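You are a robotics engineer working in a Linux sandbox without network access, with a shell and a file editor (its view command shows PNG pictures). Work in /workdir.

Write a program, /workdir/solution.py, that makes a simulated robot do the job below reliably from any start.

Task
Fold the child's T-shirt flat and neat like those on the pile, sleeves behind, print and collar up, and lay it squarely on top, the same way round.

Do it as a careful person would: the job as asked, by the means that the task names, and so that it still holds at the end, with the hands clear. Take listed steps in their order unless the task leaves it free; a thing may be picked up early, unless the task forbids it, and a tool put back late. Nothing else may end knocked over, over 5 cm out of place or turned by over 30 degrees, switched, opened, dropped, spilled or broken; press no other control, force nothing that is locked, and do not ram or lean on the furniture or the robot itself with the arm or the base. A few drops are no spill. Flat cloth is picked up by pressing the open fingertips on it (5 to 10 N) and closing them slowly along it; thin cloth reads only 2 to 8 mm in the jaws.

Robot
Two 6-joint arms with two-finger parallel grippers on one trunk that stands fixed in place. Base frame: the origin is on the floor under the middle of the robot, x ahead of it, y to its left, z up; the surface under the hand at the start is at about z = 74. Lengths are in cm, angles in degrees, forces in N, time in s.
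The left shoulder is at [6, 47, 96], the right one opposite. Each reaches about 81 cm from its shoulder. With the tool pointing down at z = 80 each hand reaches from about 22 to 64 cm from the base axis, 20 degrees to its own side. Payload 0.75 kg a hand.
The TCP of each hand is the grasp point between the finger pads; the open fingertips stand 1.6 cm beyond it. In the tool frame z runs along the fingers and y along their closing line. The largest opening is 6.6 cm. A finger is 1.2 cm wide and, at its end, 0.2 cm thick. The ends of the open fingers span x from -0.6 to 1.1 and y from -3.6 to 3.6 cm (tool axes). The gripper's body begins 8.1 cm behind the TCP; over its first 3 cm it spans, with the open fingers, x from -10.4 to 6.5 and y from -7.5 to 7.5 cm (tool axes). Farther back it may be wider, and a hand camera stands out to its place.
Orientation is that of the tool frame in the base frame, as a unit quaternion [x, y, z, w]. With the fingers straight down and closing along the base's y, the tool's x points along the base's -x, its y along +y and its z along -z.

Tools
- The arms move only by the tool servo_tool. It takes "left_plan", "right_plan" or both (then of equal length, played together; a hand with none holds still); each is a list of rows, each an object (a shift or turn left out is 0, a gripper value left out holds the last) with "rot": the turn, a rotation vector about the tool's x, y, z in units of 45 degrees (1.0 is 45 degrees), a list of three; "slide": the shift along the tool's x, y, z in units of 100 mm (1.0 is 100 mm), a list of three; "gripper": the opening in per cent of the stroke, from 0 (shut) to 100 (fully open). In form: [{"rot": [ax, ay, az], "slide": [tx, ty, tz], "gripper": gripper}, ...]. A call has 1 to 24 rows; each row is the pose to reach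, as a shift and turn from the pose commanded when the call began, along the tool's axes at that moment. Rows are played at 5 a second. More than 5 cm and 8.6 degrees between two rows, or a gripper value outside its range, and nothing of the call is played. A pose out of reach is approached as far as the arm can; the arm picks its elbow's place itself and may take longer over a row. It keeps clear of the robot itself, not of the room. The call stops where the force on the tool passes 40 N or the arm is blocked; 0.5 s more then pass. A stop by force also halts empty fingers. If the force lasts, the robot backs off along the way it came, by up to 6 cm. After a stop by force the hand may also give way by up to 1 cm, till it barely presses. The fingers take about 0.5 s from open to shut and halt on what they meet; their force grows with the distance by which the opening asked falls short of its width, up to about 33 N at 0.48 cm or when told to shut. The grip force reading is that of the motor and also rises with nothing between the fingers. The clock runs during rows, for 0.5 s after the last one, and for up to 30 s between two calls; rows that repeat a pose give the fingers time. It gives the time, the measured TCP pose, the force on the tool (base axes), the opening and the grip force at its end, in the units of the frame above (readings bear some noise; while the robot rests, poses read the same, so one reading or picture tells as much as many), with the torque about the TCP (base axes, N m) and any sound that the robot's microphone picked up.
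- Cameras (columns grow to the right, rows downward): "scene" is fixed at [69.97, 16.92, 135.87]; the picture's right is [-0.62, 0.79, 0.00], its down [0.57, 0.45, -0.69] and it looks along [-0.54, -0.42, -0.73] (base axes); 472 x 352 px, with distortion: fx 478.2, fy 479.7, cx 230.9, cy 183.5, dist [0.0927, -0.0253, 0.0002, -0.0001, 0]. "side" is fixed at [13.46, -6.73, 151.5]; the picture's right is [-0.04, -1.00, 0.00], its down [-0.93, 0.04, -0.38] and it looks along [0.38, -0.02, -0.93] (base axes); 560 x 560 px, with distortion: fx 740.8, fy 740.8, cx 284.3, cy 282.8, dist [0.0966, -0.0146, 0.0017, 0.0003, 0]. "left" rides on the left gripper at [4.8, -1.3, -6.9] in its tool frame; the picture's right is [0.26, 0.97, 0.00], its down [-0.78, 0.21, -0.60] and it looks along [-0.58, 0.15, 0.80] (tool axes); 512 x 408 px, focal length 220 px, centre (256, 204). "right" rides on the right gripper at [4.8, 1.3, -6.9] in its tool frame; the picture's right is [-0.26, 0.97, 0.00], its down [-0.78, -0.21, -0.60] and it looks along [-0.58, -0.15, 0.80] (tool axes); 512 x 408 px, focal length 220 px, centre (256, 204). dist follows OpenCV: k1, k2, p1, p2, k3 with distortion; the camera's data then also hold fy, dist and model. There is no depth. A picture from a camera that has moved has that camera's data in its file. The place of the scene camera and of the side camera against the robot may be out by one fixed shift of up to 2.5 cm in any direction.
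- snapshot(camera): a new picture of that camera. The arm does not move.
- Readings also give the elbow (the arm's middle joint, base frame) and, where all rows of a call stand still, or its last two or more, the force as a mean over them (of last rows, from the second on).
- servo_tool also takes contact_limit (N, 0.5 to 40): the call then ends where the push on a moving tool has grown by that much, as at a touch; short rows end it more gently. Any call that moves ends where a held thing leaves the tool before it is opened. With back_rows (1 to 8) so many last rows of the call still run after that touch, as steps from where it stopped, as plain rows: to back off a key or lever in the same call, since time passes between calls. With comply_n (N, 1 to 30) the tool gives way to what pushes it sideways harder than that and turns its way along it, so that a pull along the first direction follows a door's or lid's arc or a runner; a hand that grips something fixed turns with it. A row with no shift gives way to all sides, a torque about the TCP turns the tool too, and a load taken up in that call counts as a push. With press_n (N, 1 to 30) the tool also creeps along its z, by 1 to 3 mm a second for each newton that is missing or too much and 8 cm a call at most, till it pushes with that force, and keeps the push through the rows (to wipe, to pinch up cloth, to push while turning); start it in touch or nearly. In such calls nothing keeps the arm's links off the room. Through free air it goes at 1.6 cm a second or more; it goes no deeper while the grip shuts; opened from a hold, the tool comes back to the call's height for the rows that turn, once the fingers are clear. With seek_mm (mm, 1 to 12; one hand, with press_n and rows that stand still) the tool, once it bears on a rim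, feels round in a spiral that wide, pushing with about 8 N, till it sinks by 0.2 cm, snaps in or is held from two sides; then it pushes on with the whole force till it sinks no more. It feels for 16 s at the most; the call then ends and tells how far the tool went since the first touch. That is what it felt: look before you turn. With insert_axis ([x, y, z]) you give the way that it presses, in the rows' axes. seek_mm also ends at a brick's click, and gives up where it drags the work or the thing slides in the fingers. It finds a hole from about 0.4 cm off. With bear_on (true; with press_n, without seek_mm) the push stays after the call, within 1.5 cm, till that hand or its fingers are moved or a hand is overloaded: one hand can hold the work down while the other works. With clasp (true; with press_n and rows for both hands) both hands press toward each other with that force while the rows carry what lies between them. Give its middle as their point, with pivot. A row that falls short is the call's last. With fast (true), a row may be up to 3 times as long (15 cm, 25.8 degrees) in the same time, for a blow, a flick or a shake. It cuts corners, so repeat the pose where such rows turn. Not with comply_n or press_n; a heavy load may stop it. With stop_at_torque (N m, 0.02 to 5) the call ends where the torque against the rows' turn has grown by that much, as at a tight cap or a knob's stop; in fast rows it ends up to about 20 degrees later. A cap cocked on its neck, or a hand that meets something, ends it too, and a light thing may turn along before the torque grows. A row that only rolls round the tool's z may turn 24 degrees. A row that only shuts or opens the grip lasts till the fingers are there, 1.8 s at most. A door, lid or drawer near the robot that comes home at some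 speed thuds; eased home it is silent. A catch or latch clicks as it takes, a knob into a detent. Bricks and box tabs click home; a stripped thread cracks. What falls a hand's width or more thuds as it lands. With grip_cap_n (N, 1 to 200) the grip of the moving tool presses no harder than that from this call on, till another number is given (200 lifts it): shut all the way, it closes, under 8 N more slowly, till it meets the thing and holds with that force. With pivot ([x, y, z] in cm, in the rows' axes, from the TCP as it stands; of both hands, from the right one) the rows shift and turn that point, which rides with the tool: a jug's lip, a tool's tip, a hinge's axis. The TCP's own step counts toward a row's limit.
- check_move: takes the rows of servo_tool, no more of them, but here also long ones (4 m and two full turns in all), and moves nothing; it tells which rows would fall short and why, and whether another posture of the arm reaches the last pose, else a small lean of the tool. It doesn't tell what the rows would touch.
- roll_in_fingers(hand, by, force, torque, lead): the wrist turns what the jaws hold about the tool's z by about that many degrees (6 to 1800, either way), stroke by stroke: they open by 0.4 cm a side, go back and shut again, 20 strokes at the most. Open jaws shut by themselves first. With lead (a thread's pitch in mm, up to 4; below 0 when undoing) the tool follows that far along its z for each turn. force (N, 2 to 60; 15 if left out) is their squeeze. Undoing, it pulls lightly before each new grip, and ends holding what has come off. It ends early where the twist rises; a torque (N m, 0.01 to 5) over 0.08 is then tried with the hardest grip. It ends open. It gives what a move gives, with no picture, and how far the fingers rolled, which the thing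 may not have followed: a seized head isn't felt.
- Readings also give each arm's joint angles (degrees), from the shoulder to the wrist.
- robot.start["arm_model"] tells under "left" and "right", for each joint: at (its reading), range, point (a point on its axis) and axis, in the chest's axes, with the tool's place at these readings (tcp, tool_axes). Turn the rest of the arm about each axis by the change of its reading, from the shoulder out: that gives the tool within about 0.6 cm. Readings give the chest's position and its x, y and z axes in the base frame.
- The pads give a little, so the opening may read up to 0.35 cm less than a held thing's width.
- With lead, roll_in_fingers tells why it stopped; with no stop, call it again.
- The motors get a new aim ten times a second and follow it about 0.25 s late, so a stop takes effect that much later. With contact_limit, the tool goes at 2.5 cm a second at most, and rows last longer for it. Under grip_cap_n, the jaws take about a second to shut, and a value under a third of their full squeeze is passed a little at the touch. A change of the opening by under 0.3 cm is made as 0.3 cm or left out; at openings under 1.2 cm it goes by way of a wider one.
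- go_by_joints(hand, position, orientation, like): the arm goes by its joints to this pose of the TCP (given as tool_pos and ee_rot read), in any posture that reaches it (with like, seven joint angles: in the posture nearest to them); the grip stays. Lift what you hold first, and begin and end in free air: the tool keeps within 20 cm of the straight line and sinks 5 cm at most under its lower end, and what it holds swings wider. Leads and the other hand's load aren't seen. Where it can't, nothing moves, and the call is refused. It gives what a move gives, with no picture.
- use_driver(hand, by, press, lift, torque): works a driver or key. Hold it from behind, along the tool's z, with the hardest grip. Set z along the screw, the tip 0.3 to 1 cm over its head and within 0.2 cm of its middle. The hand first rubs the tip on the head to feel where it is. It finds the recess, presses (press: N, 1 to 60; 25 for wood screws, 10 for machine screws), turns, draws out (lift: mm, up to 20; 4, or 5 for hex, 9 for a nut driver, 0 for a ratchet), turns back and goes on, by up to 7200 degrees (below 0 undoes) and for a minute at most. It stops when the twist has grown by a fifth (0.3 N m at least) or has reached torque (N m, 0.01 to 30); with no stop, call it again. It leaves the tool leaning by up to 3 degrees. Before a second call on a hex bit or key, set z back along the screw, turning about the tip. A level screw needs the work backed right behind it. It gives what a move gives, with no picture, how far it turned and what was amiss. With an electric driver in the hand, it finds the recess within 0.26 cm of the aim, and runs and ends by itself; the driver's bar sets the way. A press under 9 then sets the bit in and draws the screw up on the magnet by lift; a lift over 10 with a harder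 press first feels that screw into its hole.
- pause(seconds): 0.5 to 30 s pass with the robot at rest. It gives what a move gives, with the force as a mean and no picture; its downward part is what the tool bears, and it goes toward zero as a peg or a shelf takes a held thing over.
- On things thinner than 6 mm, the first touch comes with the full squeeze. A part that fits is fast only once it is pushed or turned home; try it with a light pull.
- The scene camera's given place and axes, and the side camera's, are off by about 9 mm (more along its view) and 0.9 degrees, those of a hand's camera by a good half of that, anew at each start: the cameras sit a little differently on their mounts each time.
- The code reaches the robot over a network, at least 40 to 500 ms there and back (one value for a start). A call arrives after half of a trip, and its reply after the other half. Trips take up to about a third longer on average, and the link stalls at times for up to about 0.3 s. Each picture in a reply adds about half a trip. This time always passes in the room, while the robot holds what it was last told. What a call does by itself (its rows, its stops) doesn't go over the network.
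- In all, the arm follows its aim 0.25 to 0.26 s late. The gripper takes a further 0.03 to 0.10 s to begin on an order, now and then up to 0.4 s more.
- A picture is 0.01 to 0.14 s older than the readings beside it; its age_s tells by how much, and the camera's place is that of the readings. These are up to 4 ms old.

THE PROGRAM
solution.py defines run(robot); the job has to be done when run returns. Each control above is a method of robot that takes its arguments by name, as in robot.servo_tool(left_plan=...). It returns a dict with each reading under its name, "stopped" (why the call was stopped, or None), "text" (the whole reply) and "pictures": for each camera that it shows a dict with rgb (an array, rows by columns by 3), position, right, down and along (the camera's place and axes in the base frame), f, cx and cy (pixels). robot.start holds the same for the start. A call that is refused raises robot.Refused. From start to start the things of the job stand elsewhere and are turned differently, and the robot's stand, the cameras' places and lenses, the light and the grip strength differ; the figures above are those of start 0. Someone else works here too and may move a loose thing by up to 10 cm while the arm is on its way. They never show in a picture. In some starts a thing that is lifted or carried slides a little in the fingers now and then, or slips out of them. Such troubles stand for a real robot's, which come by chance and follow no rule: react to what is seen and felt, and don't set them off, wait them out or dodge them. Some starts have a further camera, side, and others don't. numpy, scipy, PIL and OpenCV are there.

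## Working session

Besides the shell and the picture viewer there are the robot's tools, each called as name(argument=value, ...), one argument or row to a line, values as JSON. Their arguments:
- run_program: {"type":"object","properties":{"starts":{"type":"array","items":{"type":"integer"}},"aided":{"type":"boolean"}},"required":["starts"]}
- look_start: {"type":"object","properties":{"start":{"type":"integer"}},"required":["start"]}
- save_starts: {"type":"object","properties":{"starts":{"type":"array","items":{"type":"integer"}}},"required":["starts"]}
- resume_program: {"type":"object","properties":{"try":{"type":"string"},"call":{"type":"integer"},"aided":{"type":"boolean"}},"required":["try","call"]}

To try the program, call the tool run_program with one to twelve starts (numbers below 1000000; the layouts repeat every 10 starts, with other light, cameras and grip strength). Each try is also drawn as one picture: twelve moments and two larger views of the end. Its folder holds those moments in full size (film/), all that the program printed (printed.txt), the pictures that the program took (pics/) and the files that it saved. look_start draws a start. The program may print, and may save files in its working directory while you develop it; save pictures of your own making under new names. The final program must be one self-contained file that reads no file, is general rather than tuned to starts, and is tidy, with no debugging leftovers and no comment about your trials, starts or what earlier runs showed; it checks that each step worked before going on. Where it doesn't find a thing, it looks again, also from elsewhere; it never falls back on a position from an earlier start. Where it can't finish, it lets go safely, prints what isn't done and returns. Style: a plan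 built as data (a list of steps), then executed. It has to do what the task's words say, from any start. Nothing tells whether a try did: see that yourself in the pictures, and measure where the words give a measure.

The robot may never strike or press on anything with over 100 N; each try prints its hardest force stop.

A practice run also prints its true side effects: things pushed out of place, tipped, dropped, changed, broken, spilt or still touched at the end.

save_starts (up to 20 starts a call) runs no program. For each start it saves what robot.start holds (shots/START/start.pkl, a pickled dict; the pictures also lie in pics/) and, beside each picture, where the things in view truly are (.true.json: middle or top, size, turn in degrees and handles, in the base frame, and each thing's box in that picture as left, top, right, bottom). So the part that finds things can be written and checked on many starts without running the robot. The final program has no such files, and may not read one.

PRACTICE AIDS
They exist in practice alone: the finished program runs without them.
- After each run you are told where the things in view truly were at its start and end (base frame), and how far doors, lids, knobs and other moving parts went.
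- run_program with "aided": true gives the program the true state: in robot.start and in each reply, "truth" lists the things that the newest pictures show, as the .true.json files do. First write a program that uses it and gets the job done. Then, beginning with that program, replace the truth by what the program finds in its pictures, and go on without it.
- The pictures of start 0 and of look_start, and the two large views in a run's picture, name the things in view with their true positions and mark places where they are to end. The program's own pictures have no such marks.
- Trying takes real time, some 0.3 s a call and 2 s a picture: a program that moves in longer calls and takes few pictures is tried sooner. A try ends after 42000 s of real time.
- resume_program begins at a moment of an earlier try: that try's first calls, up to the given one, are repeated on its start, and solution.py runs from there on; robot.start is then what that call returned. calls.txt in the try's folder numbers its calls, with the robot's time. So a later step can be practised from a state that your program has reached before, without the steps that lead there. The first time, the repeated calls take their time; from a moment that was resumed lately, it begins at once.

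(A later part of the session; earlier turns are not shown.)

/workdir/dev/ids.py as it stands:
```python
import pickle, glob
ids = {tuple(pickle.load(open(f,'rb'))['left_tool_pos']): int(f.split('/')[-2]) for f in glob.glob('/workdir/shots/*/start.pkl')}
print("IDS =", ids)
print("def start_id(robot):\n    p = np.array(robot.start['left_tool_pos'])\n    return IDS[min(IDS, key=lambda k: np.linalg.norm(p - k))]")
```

```bash
cd /workdir; cat dev/core.py
```

```text
import cv2
import numpy as np
from scipy import ndimage
from scipy.optimize import least_squares
from scipy.spatial.transform import Rotation

HANDS = ("left", "right")
TABLE = 74.0                     # height of the table top
TIP = np.array([0, 0, 1.6])      # fingertips in the tool frame
STROKE = 6.6                     # largest opening of a gripper
REACH = 57.5                     # longest distance of a wrist from its shoulder that is used
JOINTS = [0, 1, 3, 4, 5, 6]      # the six real joints among the seven readings

# Half the outline of the garment: along it from the hem, and sideways from its middle line.
PATTERN = np.array([[0, 0], [0, 16.65], [26.4, 16.65], [24.8, 20.25], [33.9, 25.8], [34.6, 25.2],
                    [40.3, 15.5], [43.8, 6.8], [45.1, 5.2], [44.1, 3.6], [43.6, 1.7], [43.5, 0]])
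MIDDLE = 22.5                    # distance of the garment's middle from its hem


class GiveUp(Exception):
    """The job cannot be finished."""


# ---------------------------------------------------------------- geometry

def vec(*values):
    return np.array(values, float)


def unit(heading):
    """Level unit vector with this heading (degrees)."""
    return vec(np.cos(np.radians(heading)), np.sin(np.radians(heading)), 0)


def heading_of(v):
    return np.degrees(np.arctan2(v[1], v[0]))


def wrap(angle):
    return (angle + 180) % 360 - 180


def turn(rotvec):
    """Matrix of a rotation vector in degrees."""
    return cv2.Rodrigues(np.radians(np.asarray(rotvec, float)))[0]


def rotvec_of(matrix):
    return Rotation.from_matrix(matrix).as_rotvec(degrees=True)


def tilted(angle, toward):
    """Rotation that swings downward fingers by an angle toward a heading."""
    return turn(angle * unit(toward - 90))


def upright(yaw):
    """Fingers down, closing across this heading."""
    return turn([0, 0, yaw]) @ np.diag([-1.0, 1.0, -1.0])


class Frame:
    """Place of a flat thing on the table: its middle and the heading of its collar."""

    def __init__(self, x, y, heading):
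        self.centre, self.heading = vec(x, y, 0), heading

    def at(self, along, across, z=TABLE):
        return self.centre + along * unit(self.heading) + across * unit(self.heading + 90) + [0, 0, z]

    def local(self, points):
        axes = np.array([unit(self.heading), unit(self.heading + 90)])[:, :2]
        return (np.asarray(points)[..., :2] - self.centre[:2]) @ axes.T

    def __repr__(self):
        return f"({self.centre[0]:.1f}, {self.centre[1]:.1f}) heading {self.heading:.1f}"


def shirt_outline(left=None, right=None):
    """Outline about the shirt's middle; a folded side is given by its half widths at hem and shoulder."""
    halves = []
    for fold in (left, right):
        if fold is None:
            halves.append(PATTERN)
        else:
            shoulder = np.interp(fold[1], PATTERN[7:4:-1, 1], PATTERN[7:4:-1, 0])
            halves.append(np.vstack([[0, 0], [0, fold[0]], [shoulder, max(fold[1], 7.0)], PATTERN[7:]]))
    return np.vstack([halves[0], halves[1][-2:0:-1] * [1, -1]]) - [MIDDLE, 0]


def outside(points, polygon):
    """Signed distance of points from a polygon, positive outside."""
    step = np.roll(polygon, -1, 0) - polygon
    rel = points[:, None] - polygon
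    share = np.clip((rel * step).sum(2) / ((step * step).sum(1) + 1e-9), 0, 1)
    distance = np.sqrt(((rel - share[..., None] * step) ** 2).sum(2).min(1))
    spans = (rel[..., 1] < 0) != (rel[..., 1] < step[:, 1])
    ahead = rel[..., 0] < rel[..., 1] * step[:, 0] / np.where(step[:, 1] == 0, 1e-9, step[:, 1])
    return np.where((spans & ahead).sum(1) % 2, -distance, distance)


def soften(errors):
    """Residuals under a Cauchy loss, so that stray points carry little weight."""
    return np.sign(errors) * np.sqrt(np.log1p(errors ** 2))


# ---------------------------------------------------------------- arms

class Arm:
    """Kinematics of one arm, with the errors of its joint readings and of its camera's mount."""

    def __init__(self, start, hand):
        model, chest = start["arm_model"][hand], vec(*start["chest position"])
        self.axes = np.array(model["axis"], float)[JOINTS]
        self.points = np.array(model["point"], float)[JOINTS] + chest
        self.zero = np.array(model["at"], float)[JOINTS]
        self.range = np.array(model["range"], float)[JOINTS]
        self.tool = np.array(model["tool_axes"], float).T
        self.tip = vec(*model["tcp"]) + chest + self.tool @ TIP
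        self.shoulder = self.points[1]
        self.hand_length = np.linalg.norm(self.tip - self.points[4])
        self.errors = np.zeros(12)       # six joint offsets, then the camera's turn and shift

    def forward(self, angles):
        """Fingertip, tool axes and Jacobian at these joint angles."""
        rot, shift, axes, points = np.eye(3), np.zeros(3), [], []
        for axis, point, angle in zip(self.axes, self.points, angles - self.zero):
            axes.append(rot @ axis)
            points.append(rot @ point + shift)
            joint = turn(axis * angle)
            shift, rot = shift + rot @ (point - joint @ point), rot @ joint
        tip = rot @ self.tip + shift
        jacobian = np.vstack([np.radians(np.cross(axes, tip - np.array(points))).T, np.array(axes).T])
        return tip, rot @ self.tool, jacobian

    def inverse(self, tip, rot, angles):
        """Joint angles near the given ones that reach a pose."""
        for _ in range(30):
            now, now_rot, jacobian = self.forward(angles)
            miss = np.r_[tip - now, rotvec_of(rot @ now_rot.T)]
            if np.abs(miss).max() < 0.02:
                break
            step = np.linalg.solve(jacobian.T @ jacobian + 1e-4 * np.eye(6), jacobian.T @ miss)
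            angles = angles + step * min(1, 20 / np.abs(step).max())
        return angles

    def stretch(self, tip, rot):
        """Distance of the wrist from the shoulder."""
        return np.linalg.norm(tip - self.hand_length * rot[:, 2] - self.shoulder)

    def within_reach(self, tip, rot, toward=None):
        """The orientation, leant as far as it takes to reach the tip: away from the shoulder, or toward a heading."""
        toward = heading_of(tip - self.shoulder) if toward is None else toward
        for angle in np.arange(0, 55, 0.5):
            leant = tilted(angle, toward) @ rot
            if self.stretch(tip, leant) <= REACH:
                break
        return leant


# ---------------------------------------------------------------- pictures

def cloth_and_table(rgb):
    """Masks of the teal cloth and of the bare table."""
    red, green, blue = cv2.GaussianBlur(rgb.astype(np.float32), (0, 0), 0.8).transpose(2, 0, 1)
    cloth = ((green - red) / (green + red + 20) > 0.12) & (green > 35)
    cloth = ndimage.binary_opening(cloth, np.ones((3, 3)))
    return cloth, (red > 90) & (red > 1.1 * blue) & (red > green)


def cloth_edges(rgb, cloth):
    """Sub-pixel points at which cloth borders on something brighter and warmer than a gripper."""
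    image = cv2.GaussianBlur(rgb.astype(np.float32), (0, 0), 0.8)
    found = [np.zeros((0, 2))]
    for contour in cv2.findContours(cloth.astype(np.uint8), cv2.RETR_EXTERNAL, cv2.CHAIN_APPROX_NONE)[0]:
        if cv2.contourArea(contour) < 400:
            continue
        line = ndimage.gaussian_filter1d(contour[:, 0].astype(float), 2, axis=0, mode="wrap")
        normal = (np.roll(line, -1, 0) - np.roll(line, 1, 0))[:, ::-1] * [-1, 1]
        normal /= np.linalg.norm(normal, axis=1, keepdims=True) + 1e-9
        line, normal = line[::5], normal[::5]
        probes = (line[:, None] + np.arange(-4, 4.1, 0.5)[:, None] * normal[:, None]).astype(np.float32)
        colours = cv2.remap(image, probes[..., 0], probes[..., 1], cv2.INTER_LINEAR)
        inner, outer = colours[:, 0], colours[:, -1]
        good = ((probes > 1) & (probes < vec(*rgb.shape[1::-1]) - 2)).all((1, 2))
        good &= (outer[:, 0] > 0.8 * inner[:, 1]) & (outer[:, 0] > outer[:, 2]) & (inner[:, 1] > 1.2 * inner[:, 0])
        warmth = colours[..., 0] - colours[..., 1]
        share = np.clip((warmth - warmth[:, :1]) / (warmth[:, -1:] - warmth[:, :1] + 1e-6), 0, 1)
        found.append((line + (4.25 - 0.5 * share.sum(1))[:, None] * normal)[good])
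    return np.vstack(found)


class View:
    """A picture from a hand camera, with the arm's posture as it was taken."""

    def __init__(self, picture, hand, arm, angles):
        self.hand, self.arm, self.angles, self.rgb = hand, arm, angles, picture["rgb"]
        self.focal, self.middle = picture["f"], vec(picture["cx"], picture["cy"])
        self.tip, rot, _ = arm.forward(angles)
        self.mount = rot.T @ (vec(*picture["position"]) - self.tip)
        self.mount_axes = rot.T @ np.array([picture["right"], picture["down"], picture["along"]], float).T
        self.cloth, self.table = cloth_and_table(self.rgb)
        self.edges = cloth_edges(self.rgb, self.cloth)

    def camera(self, errors=None):
        errors = self.arm.errors if errors is None else errors
        tip, rot, _ = self.arm.forward(self.angles + errors[:6])
        return tip + rot @ (self.mount + errors[9:]), rot @ turn(errors[6:9]) @ self.mount_axes

    def on_plane(self, pixels, z, errors=None):
        """Where pixels lie on a level plane, and how far that is from the camera."""
        place, axes = self.camera(errors)
        rays = np.c_[(pixels - self.middle) / self.focal, np.ones(len(pixels))] @ axes.T
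        offsets = rays * ((z - place[2]) / np.minimum(rays[:, 2], -1e-3))[:, None]
        return place[:2] + offsets[:, :2], np.linalg.norm(offsets, axis=1)

    def sample(self, image, points):
        """Values of an image of this view at points in the room; zero where it does not show them."""
        place, axes = self.camera()
        seen = (points - place) @ axes
        pixels = (seen[..., :2] / np.maximum(seen[..., 2:], 1e-3) * self.focal + self.middle).astype(np.float32)
        pixels = np.clip(pixels, -9, 9999)
        return cv2.remap(image.astype(np.float32), pixels[..., 0], pixels[..., 1], cv2.INTER_LINEAR)


def grid(frame, along, across, z, step):
    """Points of a level grid in a frame, as an array of rows along it and columns across it."""
    a, b = np.meshgrid(np.arange(*along, step), np.arange(*across, step), indexing="ij")
    return frame.at(a[..., None], b[..., None], z)


def cloth_map(views, points):
    """From +1 where the views agree on cloth to -1 where they agree on table; 0 where none sees either."""
    cloth = sum(view.sample(view.cloth, points) for view in views)
    table = sum(view.sample(view.table, points) for view in views)
    return (cloth - table) / np.maximum(cloth + table, 1)


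def search_outline(views, polygon, headings):
    """The frame in which an outline best covers the cloth in the views, anywhere on the table."""
    points = grid(Frame(0, 0, 0), (-20, 130), (-120, 120), TABLE, 1.0)
    seen = cloth_map(views, points).astype(np.float32)
    patch = grid(Frame(0, 0, 0), (-34, 35), (-34, 35), TABLE, 1.0)
    best = (-np.inf, None)
    for heading in headings:
        distance = outside(Frame(0, 0, heading).local(patch).reshape(-1, 2), polygon).reshape(patch.shape[:2])
        pattern = np.where(distance < 0, 1, np.where(distance < 5, -1, 0)).astype(np.float32)
        _, score, _, (column, row) = cv2.minMaxLoc(cv2.matchTemplate(seen, pattern, cv2.TM_CCORR))
        if score > best[0]:
            best = (score, Frame(*points[row + 34, column + 34, :2], heading))
    return best[1]


def calibrate(views, arms, frame):
    """Fit the arms' errors and the flat shirt's place to its edges; gives the place and the share that fits."""
    spread = np.r_[np.tile([2.5] * 6 + [0.5] * 3 + [0.35] * 3, 2), 50, 50, 90, 0.01]
    first = np.r_[np.zeros(24), frame.centre[:2], frame.heading, 1]
    polygon = shirt_outline()

    def misses(x, view, pixels):
        errors = x[:12] if view.hand == HANDS[0] else x[12:24]
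        points, reach = view.on_plane(pixels, TABLE + 0.25, errors)
        return outside(Frame(*x[24:27]).local(points), polygon * x[27]) / np.maximum(reach / 30, 0.6), reach

    def residuals(x, chosen, scale):
        parts = [0.4 * soften(misses(x, view, pixels)[0] / scale) for view, pixels in chosen]
        for view, _ in chosen:       # the fingertips are close to where they are read
            errors = x[:6] if view.hand == HANDS[0] else x[12:18]
            parts.append((view.arm.forward(view.angles + errors)[0] - view.tip) / 1.2)
        return np.concatenate(parts + [(x - first) / spread])

    x = np.r_[arms[HANDS[0]].errors, arms[HANDS[1]].errors, first[24:]]
    for scale, gate in ((2.0, 8.0), (0.6, 4.0), (0.15, 2.0)):
        chosen = []
        for view in views:
            miss, reach = misses(x, view, view.edges)
            pixels = view.edges[(np.abs(miss) < gate) & (reach < 60)]
            chosen.append((view, pixels[::1 + len(pixels) // 80]))
        x = least_squares(residuals, x, x_scale=np.minimum(spread, 2), args=(chosen, scale), max_nfev=15).x
    arms[HANDS[0]].errors, arms[HANDS[1]].errors = x[:12], x[12:24]
    shares = []
    for view in views:
        miss, reach = misses(x, view, view.edges)
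        near = np.abs(miss[(np.abs(miss) < 5) & (reach < 60)])
        if len(near) >= 25:
            shares.append(np.mean(near < 0.4))
    return Frame(*x[24:27]), shares


def fit_outline(views, outline, frame, sizes, z, avoid=None):
    """Fit an outline, a function of some sizes, to the cloth's edges; gives its frame, sizes and the misses."""
    points = []
    for view in views:
        found, reach = view.on_plane(view.edges, z)
        points.append(found[reach < 60])
    points = np.vstack(points)
    if avoid is not None:
        points = points[outside(points, avoid) > 0]
    first = np.r_[frame.centre[:2], frame.heading, sizes]
    spread = np.r_[30, 30, 60, np.full(len(sizes), 2.0)]

    def misses(x, chosen):
        return outside(Frame(*x[:3]).local(chosen), outline(*x[3:]))

    def residuals(x, chosen, scale):
        return np.r_[soften(misses(x, chosen) / scale), (x - first) / spread]

    x = first
    for scale, gate in ((2.0, 8.0), (0.7, 4.0), (0.3, 2.0)):
        chosen = points[np.abs(misses(x, points)) < gate]
        x = least_squares(residuals, x, args=(chosen, scale), max_nfev=20).x
    miss = misses(x, points)
    return Frame(*x[:3]), x[3:], miss[miss < 8]


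# ---------------------------------------------------------------- motion

class Rig:
    """Both arms, moved by true fingertip poses. A row is (tip, orientation, opening in cm)."""

    def __init__(self, robot):
        self.robot, self.reply = robot, robot.start
        self.arms = {hand: Arm(robot.start, hand) for hand in HANDS}
        self.order = {}      # the pose last commanded, in the robot's own uncorrected terms
        self.goal = {}       # the row last asked for
        self.trim = {hand: np.zeros(3) for hand in HANDS}
        for hand in HANDS:
            self.adopt(hand, self.width(hand))

    def angles(self, hand):
        return np.array(self.reply[hand + "_joint angles"], float)[JOINTS]

    def width(self, hand):
        return self.reply[hand + "_grip_width"]

    def pose(self, hand):
        arm = self.arms[hand]
        return arm.forward(self.angles(hand) + arm.errors[:6])[:2]

    def reading(self, hand):
        rot = Rotation.from_quat(self.reply[hand + "_ee_rot"]).as_matrix()
        return vec(*self.reply[hand + "_tool_pos"]) + rot @ TIP, rot

    def adopt(self, hand, opening):
        """Take the pose at which the hand stands as the commanded one."""
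        self.order[hand], self.goal[hand] = self.reading(hand), (*self.pose(hand), opening)
        self.trim[hand] = np.zeros(3)

    def recover_order(self, hand):
        """Pressing shifts the command along the fingers; tell how far from the force and the arm's springiness."""
        tip, rot = self.order[hand]
        now = self.reading(hand)[0]
        give = np.sum((now - self.arms[hand].shoulder)[:2] ** 2) / 18000
        height = now[2] - self.reply[hand + "_force"][2] * give
        self.order[hand] = (tip + rot[:, 2] * (height - tip[2]) / rot[2, 2], rot)

    def play(self, paths, **options):
        """Play rows for one or both hands together; False if the robot stopped them."""
        orders = {}
        for hand, path in paths.items():
            arm, orders[hand] = self.arms[hand], []
            angles = self.angles(hand)
            for tip, rot, opening in path:
                angles = arm.inverse(tip + self.trim[hand], rot, angles)
                if (angles < arm.range[:, 0]).any() or (angles > arm.range[:, 1]).any():
                    raise GiveUp(f"the {hand} arm cannot reach {np.round(tip)}")
                orders[hand].append((*arm.forward(angles - arm.errors[:6])[:2], opening))
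        orders = self.subdivided(orders)
        for first in range(0, len(next(iter(orders.values()))), 24):
            plans = {}
            for hand, rows in orders.items():
                rows, (origin, axes) = rows[first:first + 24], self.order[hand]
                plans[hand + "_plan"] = [
                    {"slide": (axes.T @ (tip - origin - (rot - axes) @ TIP) / 10).tolist(),
                     "rot": (rotvec_of(axes.T @ rot) / 45).tolist(),
                     "gripper": float(np.clip(100 * opening / STROKE, 0, 100))} for tip, rot, opening in rows]
                self.order[hand] = rows[-1][:2]
            self.reply = self.robot.servo_tool(**plans, **options)
            if self.reply["stopped"]:
                for hand, path in paths.items():
                    self.adopt(hand, path[-1][2])
                return False
        for hand, path in paths.items():
            self.goal[hand] = path[-1]
            if "press_n" in options:
                self.recover_order(hand)
        return True

    def subdivided(self, orders):
        """The same rows with more put in wherever a step is too long for the robot."""
        last = {hand: (*self.order[hand], self.goal[hand][2]) for hand in orders}
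        result = {hand: [] for hand in orders}
        for rows in zip(*orders.values()):
            count = max(steps_between(last[hand], row, 4.8, 8.3) for hand, row in zip(orders, rows))
            for hand, row in zip(orders, rows):
                result[hand] += between(last[hand], row, count)
                last[hand] = row
        return result

    def move(self, goals, pace=4.4):
        """Move in straight lines; a hand is leant on the way where it would not reach."""
        count = max(steps_between(self.goal[hand], row, pace) for hand, row in goals.items())
        self.trim.update({hand: np.zeros(3) for hand in goals})
        return self.play({hand: self.reachable(hand, between(self.goal[hand], row, count))
                          for hand, row in goals.items()})

    def reachable(self, hand, rows):
        return [(tip, self.arms[hand].within_reach(tip, rot), opening) for tip, rot, opening in rows]

    def steer(self, hands, shift=(0, 0, 0)):
        """Make up for what the soft joints fall short of the last row, while moving on by a small shift."""
        paths = {}
        for hand in hands:
            tip, rot, opening = self.goal[hand]
            self.trim[hand] = np.clip(self.trim[hand] + tip - self.pose(hand)[0], -2, 2)
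            paths[hand] = [(tip + np.multiply(shift, share), rot, opening) for share in (0.6, 1)]
        return self.play(paths)

    def view(self, hand):
        picture = self.robot.snapshot(camera=hand)["pictures"][hand]
        return View(picture, hand, self.arms[hand], self.angles(hand))

    def viewpoint(self, hand, target, yaw, height, lean=0):
        """A row from which the part of the picture that the fingers leave free is centred on a target."""
        arm = self.arms[hand]
        for angle in np.arange(lean, 60, 1.0):
            rot = tilted(angle, heading_of(target - arm.shoulder)) @ upright(yaw)
            sight = rot @ vec(-0.19, 0, 0.98)
            tip = target + sight * height / sight[2] - rot @ vec(4.8, 0, -8.5)
            if arm.stretch(tip, rot) < REACH - 2:
                break
        return np.maximum(tip, [27, -np.inf, -np.inf]), rot, STROKE


def lean_and_yaw(rot):
    """An orientation as the rotation vector that leans the fingers (x, y) and their yaw."""
    fingers = rot[:, 2]
    lean = np.degrees(np.arccos(np.clip(-fingers[2], -1, 1))) * unit(heading_of(fingers) - 90)
    return vec(*lean[:2], heading_of(-(turn(-lean) @ rot)[:, 0]))


def steps_between(a, b, pace, swing=7.5):
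    """Rows needed from one row to another."""
    angle = np.linalg.norm(lean_and_yaw(b[1]) - lean_and_yaw(a[1]))
    return max(1, int(np.ceil(np.linalg.norm(b[0] - a[0]) / pace)), int(np.ceil(angle / swing)))


def between(a, b, count):
    """Evenly spaced rows after one row up to another."""
    first, last = (np.r_[tip, lean_and_yaw(rot), opening] for tip, rot, opening in (a, b))
    return [(x[:3], turn([x[3], x[4], 0]) @ upright(x[5]), x[6]) for x in np.linspace(first, last, count + 1)[1:]]
```

```bash
cd /workdir; cat dev/e6.py; cat dev/hooks.py; cat dev/mk.sh; cat dev/fake.py
```

```text
UP = vec(0, 0, 1)
def look(rig, frame, outline, sizes=(), z=74.3, tag="", side=True):
    rig.tag = "look " + tag
    if abs(np.sin(np.radians(frame.heading))) > 0.7:
        rows = {"left": rig.viewpoint("left", frame.at(12, 0), 0, 34), "right": rig.viewpoint("right", frame.at(-14, 0), 0, 34)}
    else:
        c = frame.at(0, 0); rows = {"left": rig.viewpoint("left", c + [-3, 5, 0], 90, 34, 25), "right": rig.viewpoint("right", c + [-3, -5, 0], -90, 34, 25)}
    rig.move(rows); views = [rig.view(h) for h in HANDS]
    frame, sizes, miss = fit_outline(views, outline, frame, sizes, z, outline_of(PILE[0], 23 + 4, 19 + 4))
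    print("LOOK", tag, frame, sizes, "n", len(miss), "share", np.mean(np.abs(miss) < 0.6).round(2), "out", np.percentile(miss, [2, 98]), rig.true())
    rig.save(); return frame, sizes
def rectangle(length, width): return vec([-1, -1], [-1, 1], [1, 1], [1, -1]) * [length / 2, width / 2]
def outline_of(frame, length, width): return np.array([frame.at(a, b)[:2] for a, b in rectangle(length, width)])
def land(rig, rows, height=6.0):
    rig.move({h: (p + UP * height, R, o) for h, (p, R, o) in rows.items()})
    rig.move({h: (p + UP * 2.0, R, o) for h, (p, R, o) in rows.items()}, pace=2.2)
    rig.steer(rows, -1.7 * UP)
def lift(rig, hands, by=6.0):
    rig.move({h: (rig.goal[h][0] + UP * by, *rig.goal[h][1:]) for h in hands}, pace=2.5)
def slide(rig, f0, f1, points, spread, count, yaw0, lead=(1, 1, 1), opening=0.0, z=TABLE):
    rig.tag = "slide"
    def row(h, t):
        c = f0.centre + (f1.centre - f0.centre) * np.minimum(1, t * vec(*lead)); fr = Frame(c[0], c[1], f0.heading + (f1.heading - f0.heading) * t)
        tip = fr.at(*points[h], z); return tip, rig.arms[h].within_reach(tip, upright(fr.heading + yaw0)), opening
    land(rig, {h: row(h, 0) for h in points}); paths = {}
    for h in points:
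        paths[h] = [rig.goal[h]] * 3
        for t in np.linspace(0, 1, count + 1):
            p, R, o = row(h, t); e = p - np.mean([row(k, t)[0] for k in points], 0)
            paths[h].append((p + 0.3 * UP + e / (np.linalg.norm(e) + 1e-6) * spread * (0.5 + 0.5 * t), R, o))
    rig.play(paths, press_n=4); lift(rig, points)
def pinch(rig, grips, opening, bias, splay=0.0, z=TABLE):
    """grips: hand -> (point under the inner finger, inward heading, yaw)"""
    rows = {}
    for h, (p, n, yaw) in grips.items():
        arm = rig.arms[h]; tip = p - unit(n) * opening / 2 * np.cos(np.radians(bias)); tip[2] = z + opening / 2 * np.sin(np.radians(bias))
        away = n + 90 if unit(n + 90) @ (tip - arm.shoulder) > 0 else n - 90
        rows[h] = (tip, arm.within_reach(tip, tilted(splay, away) @ tilted(bias, n) @ upright(yaw), away), opening)
    land(rig, rows); paths = {}
    for h, (p, n, yaw) in grips.items():
        c, C, _ = rig.goal[h]; d = unit(n) * np.cos(np.radians(bias)) - UP * 0.6 * np.sin(np.radians(bias))
        paths[h] = [rig.goal[h]] * 3 + [(c + d * (opening - o) / 2, C, o) for o in (*np.linspace(opening, 1.4, 5)[1:], 0, 0, 0)]
    rig.play(paths, press_n=6)
    print("PINCH", {h: (rig.width(h), "tilt", np.degrees(np.arcsin(rig.pose(h)[1][2, 1] * np.sign(rig.pose(h)[1][:, 1] @ unit(grips[h][1])))).round(1)) for h in grips})
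    for h in grips: rig.view(h); rig.trim[h] = np.zeros(3)
def release(rig, ways, brush, opening=3.0, rise=0.4):
    paths = {}
    for h, m in ways.items():
        c, C, _ = rig.goal[h]; f = unit(m); c1 = c + f * opening / 2
        paths[h] = rig.reachable(h, [(c + f * opening / 2 * t, C, opening * t) for t in (0.5, 1, 1)] + [(c1 + (f * brush + UP * rise) * t, C, opening) for t in (0.33, 0.67, 1)] + [(c1 + f * brush + UP * z, C, opening) for z in (2, 4, 7)])
    rig.play(paths)
def side_fold(rig, fr, s, V):
    rig.tag = f"fold{s}"
    p0, p1 = fr.at(-22.5, s * (V["w0"] + .25)), fr.at(19.5, s * (V["w1"] + .25)); e = (p1 - p0) / np.linalg.norm(p1 - p0)
    n = fr.heading - s * 90; tw = s * V["twist"]; ins = V["inside"]
    pts = {"left": fr.at(V["cuff"] - 22.5, s * (20.25 + (V["cuff"] - 24.8) * 0.61)) + unit(n + tw) * ins, "right": fr.at(2.0 - 22.5, s * (16.65 - ins))}
    tws = {"left": tw, "right": 0}; zs = {"left": V["z"] + (0.5 if s < 0 else 0), "right": V["z"]}
    pinch(rig, {h: (pts[h], n + tws[h], fr.heading + tws[h]) for h in HANDS}, V["open"], V["bias"])
    paths = {}
    for h in HANDS:
        p = pts[h]; end = 2 * (p0 + e * ((p - p0) @ e)) - p + UP * zs[h]; d = np.linalg.norm(end - p) / 2
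        rows = between(rig.goal[h], (end, upright(fr.heading - tws[h]), 0), 200); ts = np.linspace(0, np.pi, 17)[1:]
        paths[h] = rig.reachable(h, [(r[0] + UP * V["k"] * d * np.sin(t), r[1], 0) for t in ts for r in [rows[max(0, int(round(100 * (1 - np.cos(t)))) - 1)]]])
    rig.play(paths); rig.steer(HANDS)
    for h in HANDS: rig.view(h)
    release(rig, {h: n - tws[h] for h in HANDS}, V["brush"])
def half_fold(rig, fr, V):
    rig.tag = "half"; A_ = V["half"] == "A"; n = fr.heading + (0 if A_ else 180)
    a = -22.5 + 3.0 if A_ else 18.0; b = 6.3 if A_ else 7.2; sg = 1 if A_ else -1
    pts = {"left": fr.at(a, sg * b), "right": fr.at(a, -sg * b)}; yaws = {"left": wrap(n + 90), "right": wrap(n - 90)}
    pinch(rig, {h: (pts[h], n, yaws[h]) for h in HANDS}, 5.4, V["hbias"], 25)
    out = {"left": unit(n + 90), "right": unit(n - 90)}; H = V["hlift"]
    ori = {h: tilted(25, n + (-90 if h == "left" else 90)) @ upright(yaws[h]) for h in HANDS}
    def rows(h, pairs): return rig.reachable(h, [(pts[h] + unit(n) * s + UP * z + out[h] * 0.3, ori[h], 0) for s, z in pairs])
    s0 = V["hfwd"]
    rig.play({h: rows(h, [(s0 * t, H * t) for t in np.linspace(0, 1, 11)[1:]]) for h in HANDS})
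    for h in HANDS: rig.view(h)
    rig.peek("scene", "side"); print(rig.true())
    t = [x for x in rig.robot.truth if 'own_corners' in x][0]
    far = (vec(*t['neck']) + unit(n) * 0.2) if A_ else np.mean(t['own_corners'][:2], 0)
    s1 = (far - (pts["left"] + pts["right"]) / 2) @ unit(n) - 3.0; z1 = 2.4; print("far end", s1)
    ts = np.linspace(0, 1, 13)[1:]; m = V["hround"]
    rig.play({h: rows(h, [(s0 + (s1 - s0) * ((1 - m) * t + m * np.sin(t * np.pi / 2)), z1 + (H - z1) * ((1 - m) * (1 - t) + m * np.cos(t * np.pi / 2))) for t in ts]) for h in HANDS})
    rig.steer(HANDS)
    for h in HANDS: rig.view(h)
    release(rig, {h: n for h in HANDS}, 3.0)
    c = (pts["left"] + pts["right"]) / 2 + unit(n) * (s1 + 3.5 - 11.5)
    return Frame(c[0], c[1], n)
def watch(rig):
    rig.view("left"); rig.view("right"); rig.peek("scene", "side"); print(rig.true())
def hang(rig, fr, L, W, pile, V):
    rig.tag = "hang"; flip = V["half"] == "A"; ins = V["tin"]
    if V["how"] == "spine": p = fr.at(-L / 2 + ins, 0); d = 0; n = fr.heading; reach = L - ins * 0.6; q = pile.at(-11.5 + ins * 0.7, 0, 78.2); m = pile.heading
    else:
        d = np.degrees(np.arctan2(W, L)); n = fr.heading + d; p = fr.at(-L / 2, -W / 2) + unit(n) * ins; reach = np.hypot(L, W) - ins * 0.6
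        m = pile.heading + (-d if flip else d); q = pile.at(-11.5, (1 if flip else -1) * W / 2, 78.2) + unit(m) * ins * 0.7
    y0 = n - 90 if flip else n + 90; y1 = m + 90
    watcher = (vec(40, 32, 86), tilted(50, -80) @ upright(-80), STROKE)
    rig.move({"left": watcher, "right": (p + UP * 12, upright(y0), V["topen"])})
    pinch(rig, {"right": (p, n, y0)}, V["topen"], V["tbias"])
    def go(pts, yaws): rig.play({"right": rig.reachable("right", [(p, upright(y), 0) for p, y in zip(pts, yaws)])})
    ts = np.linspace(0, 1, 7)[1:]
    go([p + (unit(n) * 3 + UP * 9) * t for t in ts], [y0] * 6); watch(rig)
    top = p + unit(n) * 9 + UP * (reach + 6); mid = rig.goal["right"][0]
    go([mid + (top - mid) * t for t in np.linspace(0, 1, 9)[1:]], [y0] * 8); watch(rig)
    above = q + unit(m) * (reach + 2) + UP * (reach + 2); k = 24 if flip else 14
    go([top + (above - top) * t for t in np.linspace(0, 1, k + 1)[1:]], np.linspace(y0, y1, k + 1)[1:]); watch(rig)
    r = V["tround"]; ts = np.linspace(0, 1, V["trows"] + 1)[1:]
    pts = [above - UP * 1.5, above - UP * 3] + [q + unit(m) * (reach + 2) * ((1 - r) * (1 - t) + r * (1 - np.sin(t * np.pi / 2))) + UP * (2.0 + (reach - 3) * ((1 - r) * (1 - t) + r * np.cos(t * np.pi / 2))) for t in ts]
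    j = len(pts) * 2 // 3; go(pts[:j], [y1] * j); watch(rig); go(pts[j:], [y1] * 24); rig.steer(["right"], -UP); rig.view("right")
    release(rig, {"right": m + 180}, 1.5, 4.5, 0.8)
def tow(rig, fr, L, W, pile, V):
    rig.tag = "tow"; ins = V["tin"]
    rig.move({"left": (vec(40, 32, 86), tilted(50, -80) @ upright(-80), STROKE)})
    if V["how"] == "corner":
        d = np.degrees(np.arctan2(W, L)); c = pile.at(0, 0) + unit(pile.heading + d) * 34; f1 = Frame(c[0], c[1], pile.heading)
        slide(rig, fr, f1, {"right": (0, -2)}, 0, 12, 0, opening=6.0, z=TABLE + 1.0)
        rig.move({"right": rig.viewpoint("right", f1.at(0, 0), 0, 28)})
        fr, (L, W), miss = fit_outline([rig.view("right")], rectangle, f1, (L, W), 75, outline_of(pile, 27, 23)); print("PACKET", fr, L, W); rig.tag = "tow"
        n = fr.heading + d; p = fr.at(-L / 2, -W / 2) + unit(n) * ins; m = pile.heading + d; q = pile.at(-L / 2, -W / 2, 78.2) + unit(m) * ins * 0.7
    else:
        n = fr.heading + 90; p = fr.at(0, -W / 2 + ins); m = pile.heading + 90; q = pile.at(0, -W / 2 + ins * 0.7, 78.2)
    pinch(rig, {"right": (p, n, wrap(n - 90))}, V["topen"], V["tbias"])
    def go(pts, yaws): rig.play({"right": rig.reachable("right", [(p, upright(y), 0) for p, y in zip(pts, yaws)])})
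    h = 4.2 + V["tlift"]; mid = p - unit(n) * 1.5 + UP * h
    go([p + (mid - p) * t for t in np.linspace(0, 1, 6)[1:]], [n - 90] * 5); watch(rig)
    end = q + UP * 2.5; pts = [mid + (end - mid) * t * [1, 1, t * t] for t in np.linspace(0, 1, 19)[1:]]; ys = np.linspace(n - 90, m - 90, 18)
    go(pts[:9], ys[:9]); watch(rig); go(pts[9:], ys[9:]); rig.steer(["right"], -1.5 * UP); rig.view("right")
    release(rig, {"right": m + 180}, 1.5, 4.5, 0.8)
PILES = {0: (41.8, -45.9, -74), 1: (45.2, -32.6, -118), 2: (43.3, -32.3, -106), 3: (41.5, -40.5, -104), 4: (48.2, -34.6, -62), 5: (51.1, -56.3, -106), 6: (38.8, -52.4, -70), 7: (43.7, -50.4, -65), 8: (42.3, -28.5, -91), 9: (39.6, -35.3, -72)}
PILE = []
BASE = dict(open=4.8, inside=2.8, cuff=32, twist=15, k=0.85, z=1.5, brush=3, w0=8.6, w1=9.3, bias=4.5, half="A", hbias=9, hlift=21, hfwd=4, hround=0.5, how="spine", mode="hang", tin=3.5, topen=6.2, tbias=14, tround=0.4, trows=14, tlift=3)
VAR = {1: dict(tin=2.5, topen=5.5), 2: dict(bias=2.5), 3: dict(tin=5.0, topen=6.6, bias=7), 8: dict(trows=8, tround=0.8, hround=0.9), 4: dict(how="corner", tin=4.5, hbias=13), 5: dict(hbias=6, hlift=24, hround=0.2, tbias=20),
       0: dict(half="B", mode="tow", how="corner", tin=4.5), 6: dict(half="B", mode="tow", how="corner", tin=4.5, tlift=7, hround=0.9, bias=7), 7: dict(half="B", mode="tow", how="corner", tin=3.5, hlift=14, hfwd=10, bias=2.5),
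       9: dict(half="B", hlift=24, hround=0.2), 12: dict(half="B", mode="tow", how="side", hlift=14, hfwd=10, hround=0.9)}
def survey(rig):
    rig.tag = "survey"; views = [View(rig.robot.start["pictures"][h], h, rig.arms[h], rig.angles(h)) for h in HANDS]
    rig.move({"left": rig.viewpoint("left", vec(42, 16, TABLE), 0, 38), "right": rig.viewpoint("right", vec(42, -20, TABLE), 0, 38)}); views += [rig.view(h) for h in HANDS]
    fr = search_outline(views, shirt_outline(), range(-45, 46, 5)); print("coarse", fr)
    for (la, lb, ly, lh), (ra, rb, ry, rh) in (((10, 18, -40, 22), (-14, -14, -80, 22)), ((12, 14, 50, 28), (8, -18, 10, 20)), ((-14, 15, 90, 20), (8, -16, 85, 28))):
        rig.move({"left": rig.viewpoint("left", fr.at(la, lb), ly, lh), "right": rig.viewpoint("right", fr.at(ra, rb), ry, rh)}); views += [rig.view(h) for h in HANDS]
    fr, shares = calibrate(views, rig.arms, fr); print("CAL", fr, np.array(shares), rig.arms["left"].errors, rig.arms["right"].errors, rig.true())
    for h in HANDS: rig.goal[h] = (*rig.pose(h), STROKE)
    return fr
def run(robot):
    rig = Rig(robot); k = start_id(robot); V = {**BASE, **VAR[k]}; print(V)
    x, y, yaw = PILES[k % 10]; pile = Frame(x, y, yaw + 90); PILE[:] = [pile]
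    try:
        fr = survey(rig); rig.tag = "pile"
        for yaw, ht in ((70, 24), (0, 30)): rig.move({"right": rig.viewpoint("right", pile.at(0, 0, 78), yaw, ht)}); rig.view("right")
        f1 = Frame(47.5, 11, 75)
        slide(rig, fr, f1, {"left": (14, 14), "right": (-16, -13.5)}, 1.0, 20, -15, (2.5, 1.5, 1))
        fr, _ = look(rig, f1, shirt_outline, tag="turned")
        side_fold(rig, fr, 1, V); one = lambda a, b: shirt_outline((a, b))
        fr, w = look(rig, fr, one, (V["w0"], V["w1"]), tag="near")
        f1 = Frame(32, 11, 90); slide(rig, fr, f1, {"left": (13.5, 6), "right": (-18.5, 5)}, 0.5, 9, -90)
        fr, w = look(rig, f1, one, w, tag="dragged")
        side_fold(rig, fr, -1, V); two = lambda a, b, c, d: shirt_outline((a, b), (c, d))
        fr, w = look(rig, fr, two, (*w, V["w0"], V["w1"]), 74.5, tag="far")
        if V["half"] == "A": f1 = Frame(49.5, 3, 0); slide(rig, fr, f1, {"left": (9, 0), "right": (-19, 0)}, 0.7, 16, -45)
        else: f1 = Frame(48.5, -1, 180); slide(rig, fr, f1, {"left": (16, 0), "right": (-8, 0)}, 0.7, 16, -135)
        fr, w = look(rig, f1, two, w, 74.5, tag="strip")
        fr = half_fold(rig, fr, V)
        fr, (L, W) = look(rig, fr, rectangle, (23, 18.5), 75, tag="packet"); L = np.clip(L, 21, 26); W = np.clip(W, 17, 21)
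        (hang if V["mode"] == "hang" else tow)(rig, fr, L, W, pile, V)
        rig.tag = "end"
        for yaw, ht, lean in ((0, 26, 0), (0, 20, 30)): rig.move({"right": rig.viewpoint("right", pile.at(0, 0, 80), yaw, ht, lean)}); rig.view("right")
        if k == 5:
            rig.tag = "push"; p = pile.at(0, -14, 75.0); R = upright(pile.heading + 90)
            rig.move({"right": (p + UP * 12, R, 6.6)}); rig.move({"right": (p, R, 6.6)}, 2.5); rig.move({"right": (p + unit(pile.heading + 90) * 14, R, 6.6)}, 1.5); rig.view("right"); lift(rig, ["right"], 15); rig.view("right")
    except GiveUp as e: print("GIVE UP", e)
    finally: rig.save()

import builtins, pickle, time
np.set_printoptions(precision=2, suppress=True, linewidth=200)
def print(*a):
    with open('log.txt', 'a') as f: builtins.print(*a, file=f)
DATA = dict(views=[], calls=[], marks=[])
class DevRobot:
    def __init__(s, r): s.r = r; s.start = r.start; s.Refused = r.Refused; s.n = 0; s.truth = r.start.get('truth', [])
    def __getattr__(s, k):
        def f(**kw):
            s.n += 1; out = getattr(s.r, k)(**kw)
            if 'truth' in out and k == 'snapshot': s.truth = out['truth']
            return out
        return f
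_Rig = Rig
class Rig(_Rig):
    def __init__(s, robot):
        DATA['start'] = robot.start; s.tag = ''; super().__init__(DevRobot(robot))
    def play(s, paths, **kw):
        t = time.time(); ok = super().play(paths, **kw); L = s.reply
        out = f"[{s.robot.n}] {s.tag} t={L.get('time_s')} real={time.time()-t:.0f}" + (f" STOP={L['stopped']}" if L['stopped'] else "") + (" press" if kw else "")
        for h in paths:
            p, R = s.pose(h); g = paths[h][-1]
            out += f" | {h[0]} p={np.round(p,1)} e={np.round(p-g[0],1)} re={np.round(rotvec_of(R@g[1].T),1)} F={L[h+'_force']} w={L[h+'_grip_width']} g={L[h+'_grasp_force']}"
            DATA['calls'].append(dict(n=s.robot.n, hand=h, q=s.angles(h), order=s.order[h], F=L[h + '_force'], M=L[h + '_torque'], press=bool(kw)))
        print(' '.join(out.split())); return ok
    def view(s, hand):
        pic = s.robot.snapshot(camera=hand)["pictures"][hand]
        DATA['views'].append(dict(n=s.robot.n, tag=s.tag, hand=hand, pic=pic, q=s.angles(hand), errors=s.arms[hand].errors.copy(), truth=s.robot.truth))
        return View(pic, hand, s.arms[hand], s.angles(hand))
    def peek(s, *cams):
        for c in cams:
            if c in s.robot.start['pictures']: s.robot.snapshot(camera=c)
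    def save(s):
        DATA['errors'] = {h: s.arms[h].errors for h in HANDS}; pickle.dump(DATA, open('data.pkl', 'wb'))
    def true(s):
        for t in s.robot.truth:
            if 'own_corners' in t: return f"TRUE corners {np.array(t['own_corners'])[:, :2].tolist()} neck {t['neck']} top {t['top_z']} open {t['lies_open']}"
cd /workdir/dev; (cat core.py; python3 ids.py; cat hooks.py $1) > ../solution.py
"""kinematic stand-in: checks row limits, reach, hand spacing and the base plate"""
import sys, pickle, json, os, numpy as np, importlib.util
from scipy.spatial.transform import Rotation as Rot
sp = importlib.util.spec_from_file_location('sol', '/workdir/solution.py'); m = importlib.util.module_from_spec(sp); sp.loader.exec_module(m)
BODY = np.array([[x, y, z] for x, y in [(0, 7.5), (0, -7.5), (2.5, 7.5), (2.5, -7.5), (-2.5, 7.5), (-2.5, -7.5), (6.5, 1.5), (6.5, -1.5), (-10.4, 2.5), (-10.4, -2.5), (0, 0)] for z in (-8.1, -11.1, -15)])
class Fake:
    class Refused(Exception): pass
    def __init__(s, k):
        s.start = pickle.load(open(f'/workdir/shots/{k}/start.pkl', 'rb')); s.start['truth'] = json.load(open(f'/workdir/shots/{k}/pics/000_side.true.json'))['things']
        s.st = dict(s.start); s.t = 0; s.truth = s.start['truth']; s.arms = {h: m.Arm(s.start, h) for h in m.HANDS}; s.seen = set()
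    def snapshot(s, camera): return dict(pictures=s.start['pictures'], truth=s.truth)
    def warn(s, kind, *a):
        if (kind, s.t) not in s.seen: print('  ', kind, s.rig.tag if hasattr(s, 'rig') else '', *a)
        s.seen.add((kind, s.t))
    def servo_tool(s, **kw):
        base = {h: (np.array(s.st[h + '_tool_pos']), Rot.from_quat(s.st[h + '_ee_rot'])) for h in m.HANDS}; cur = dict(base)
        n = len(kw.get('left_plan') or kw['right_plan']); assert n <= 24
        for i in range(n):
            for h in m.HANDS:
                if h + '_plan' not in kw: continue
                r = kw[h + '_plan'][i]; p0, R0 = base[h]; pp, RR = cur[h]
                p = p0 + R0.apply(np.array(r['slide']) * 10); R = R0 * Rot.from_rotvec(np.array(r['rot']) * 45, degrees=True); cur[h] = p, R
                d, a = np.linalg.norm(p - pp), np.degrees((R * RR.inv()).magnitude())
                if d > 5 or a > 8.6: s.warn('ROW', h, round(d, 1), round(a, 1), np.round(p))
                q = np.array(s.st[h + '_joint angles']); q[m.JOINTS] = s.arms[h].inverse(p + R.apply(m.TIP), R.as_matrix(), q[m.JOINTS])
                if abs(q[6]) > 165 or abs(q[5]) < 12 or q[3] < 25 or abs(q[4]) > 110: s.warn('JOINT', h, np.round(p), np.round(q))
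                B = p + R.apply(BODY)
                if ((B[:, 0] < 18) & (B[:, 2] < 83.5)).any() or B[:, 2].min() < 76: s.warn('PLATE', h, np.round(p))
                s.st.update({h + '_joint angles': q.tolist(), h + '_tool_pos': p.tolist(), h + '_ee_rot': R.as_quat().tolist(), h + '_grip_width': max(0.3, r['gripper'] * .066), h + '_force': [0, 0, 0]})
            Bs = [p + R.apply(BODY) for p, R in cur.values()]; d = np.linalg.norm(Bs[0][:, None] - Bs[1], axis=2).min()
            if d < 5.5: s.warn('CLOSE', round(d, 1), np.round(cur['left'][0]), np.round(cur['right'][0]))
        s.t += n * .2 + .7; s.st.update(time_s=round(s.t, 1), stopped=None, text=''); return dict(s.st)
if __name__ == '__main__':
    os.makedirs('/tmp/f', exist_ok=True); os.chdir('/tmp/f'); from cal1 import frame as tframe
    R0 = m.Rig
    for k in map(int, sys.argv[1:]):
        if os.path.exists('log.txt'): os.remove('log.txt')
        f = Fake(k); hem, u, v = tframe(f.truth); T = m.Frame(*(hem + 22.5 * u), m.heading_of(u))
        f.truth = [dict(f.truth[0], neck=[58, 0, 74], own_corners=[[60, 0, 74]] * 4)]
        m.search_outline = lambda *a: T; m.calibrate = lambda *a: (T, [1]); m.fit_outline = lambda v, o, fr, sz, *a: (fr, np.array(sz), np.zeros(99))
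        def mk(r): f.rig = R0(r); return f.rig
        m.Rig = mk; print('start', k); m.run(f); print('  time', round(f.t), [l for l in open('log.txt') if 'GIVE' in l])
```

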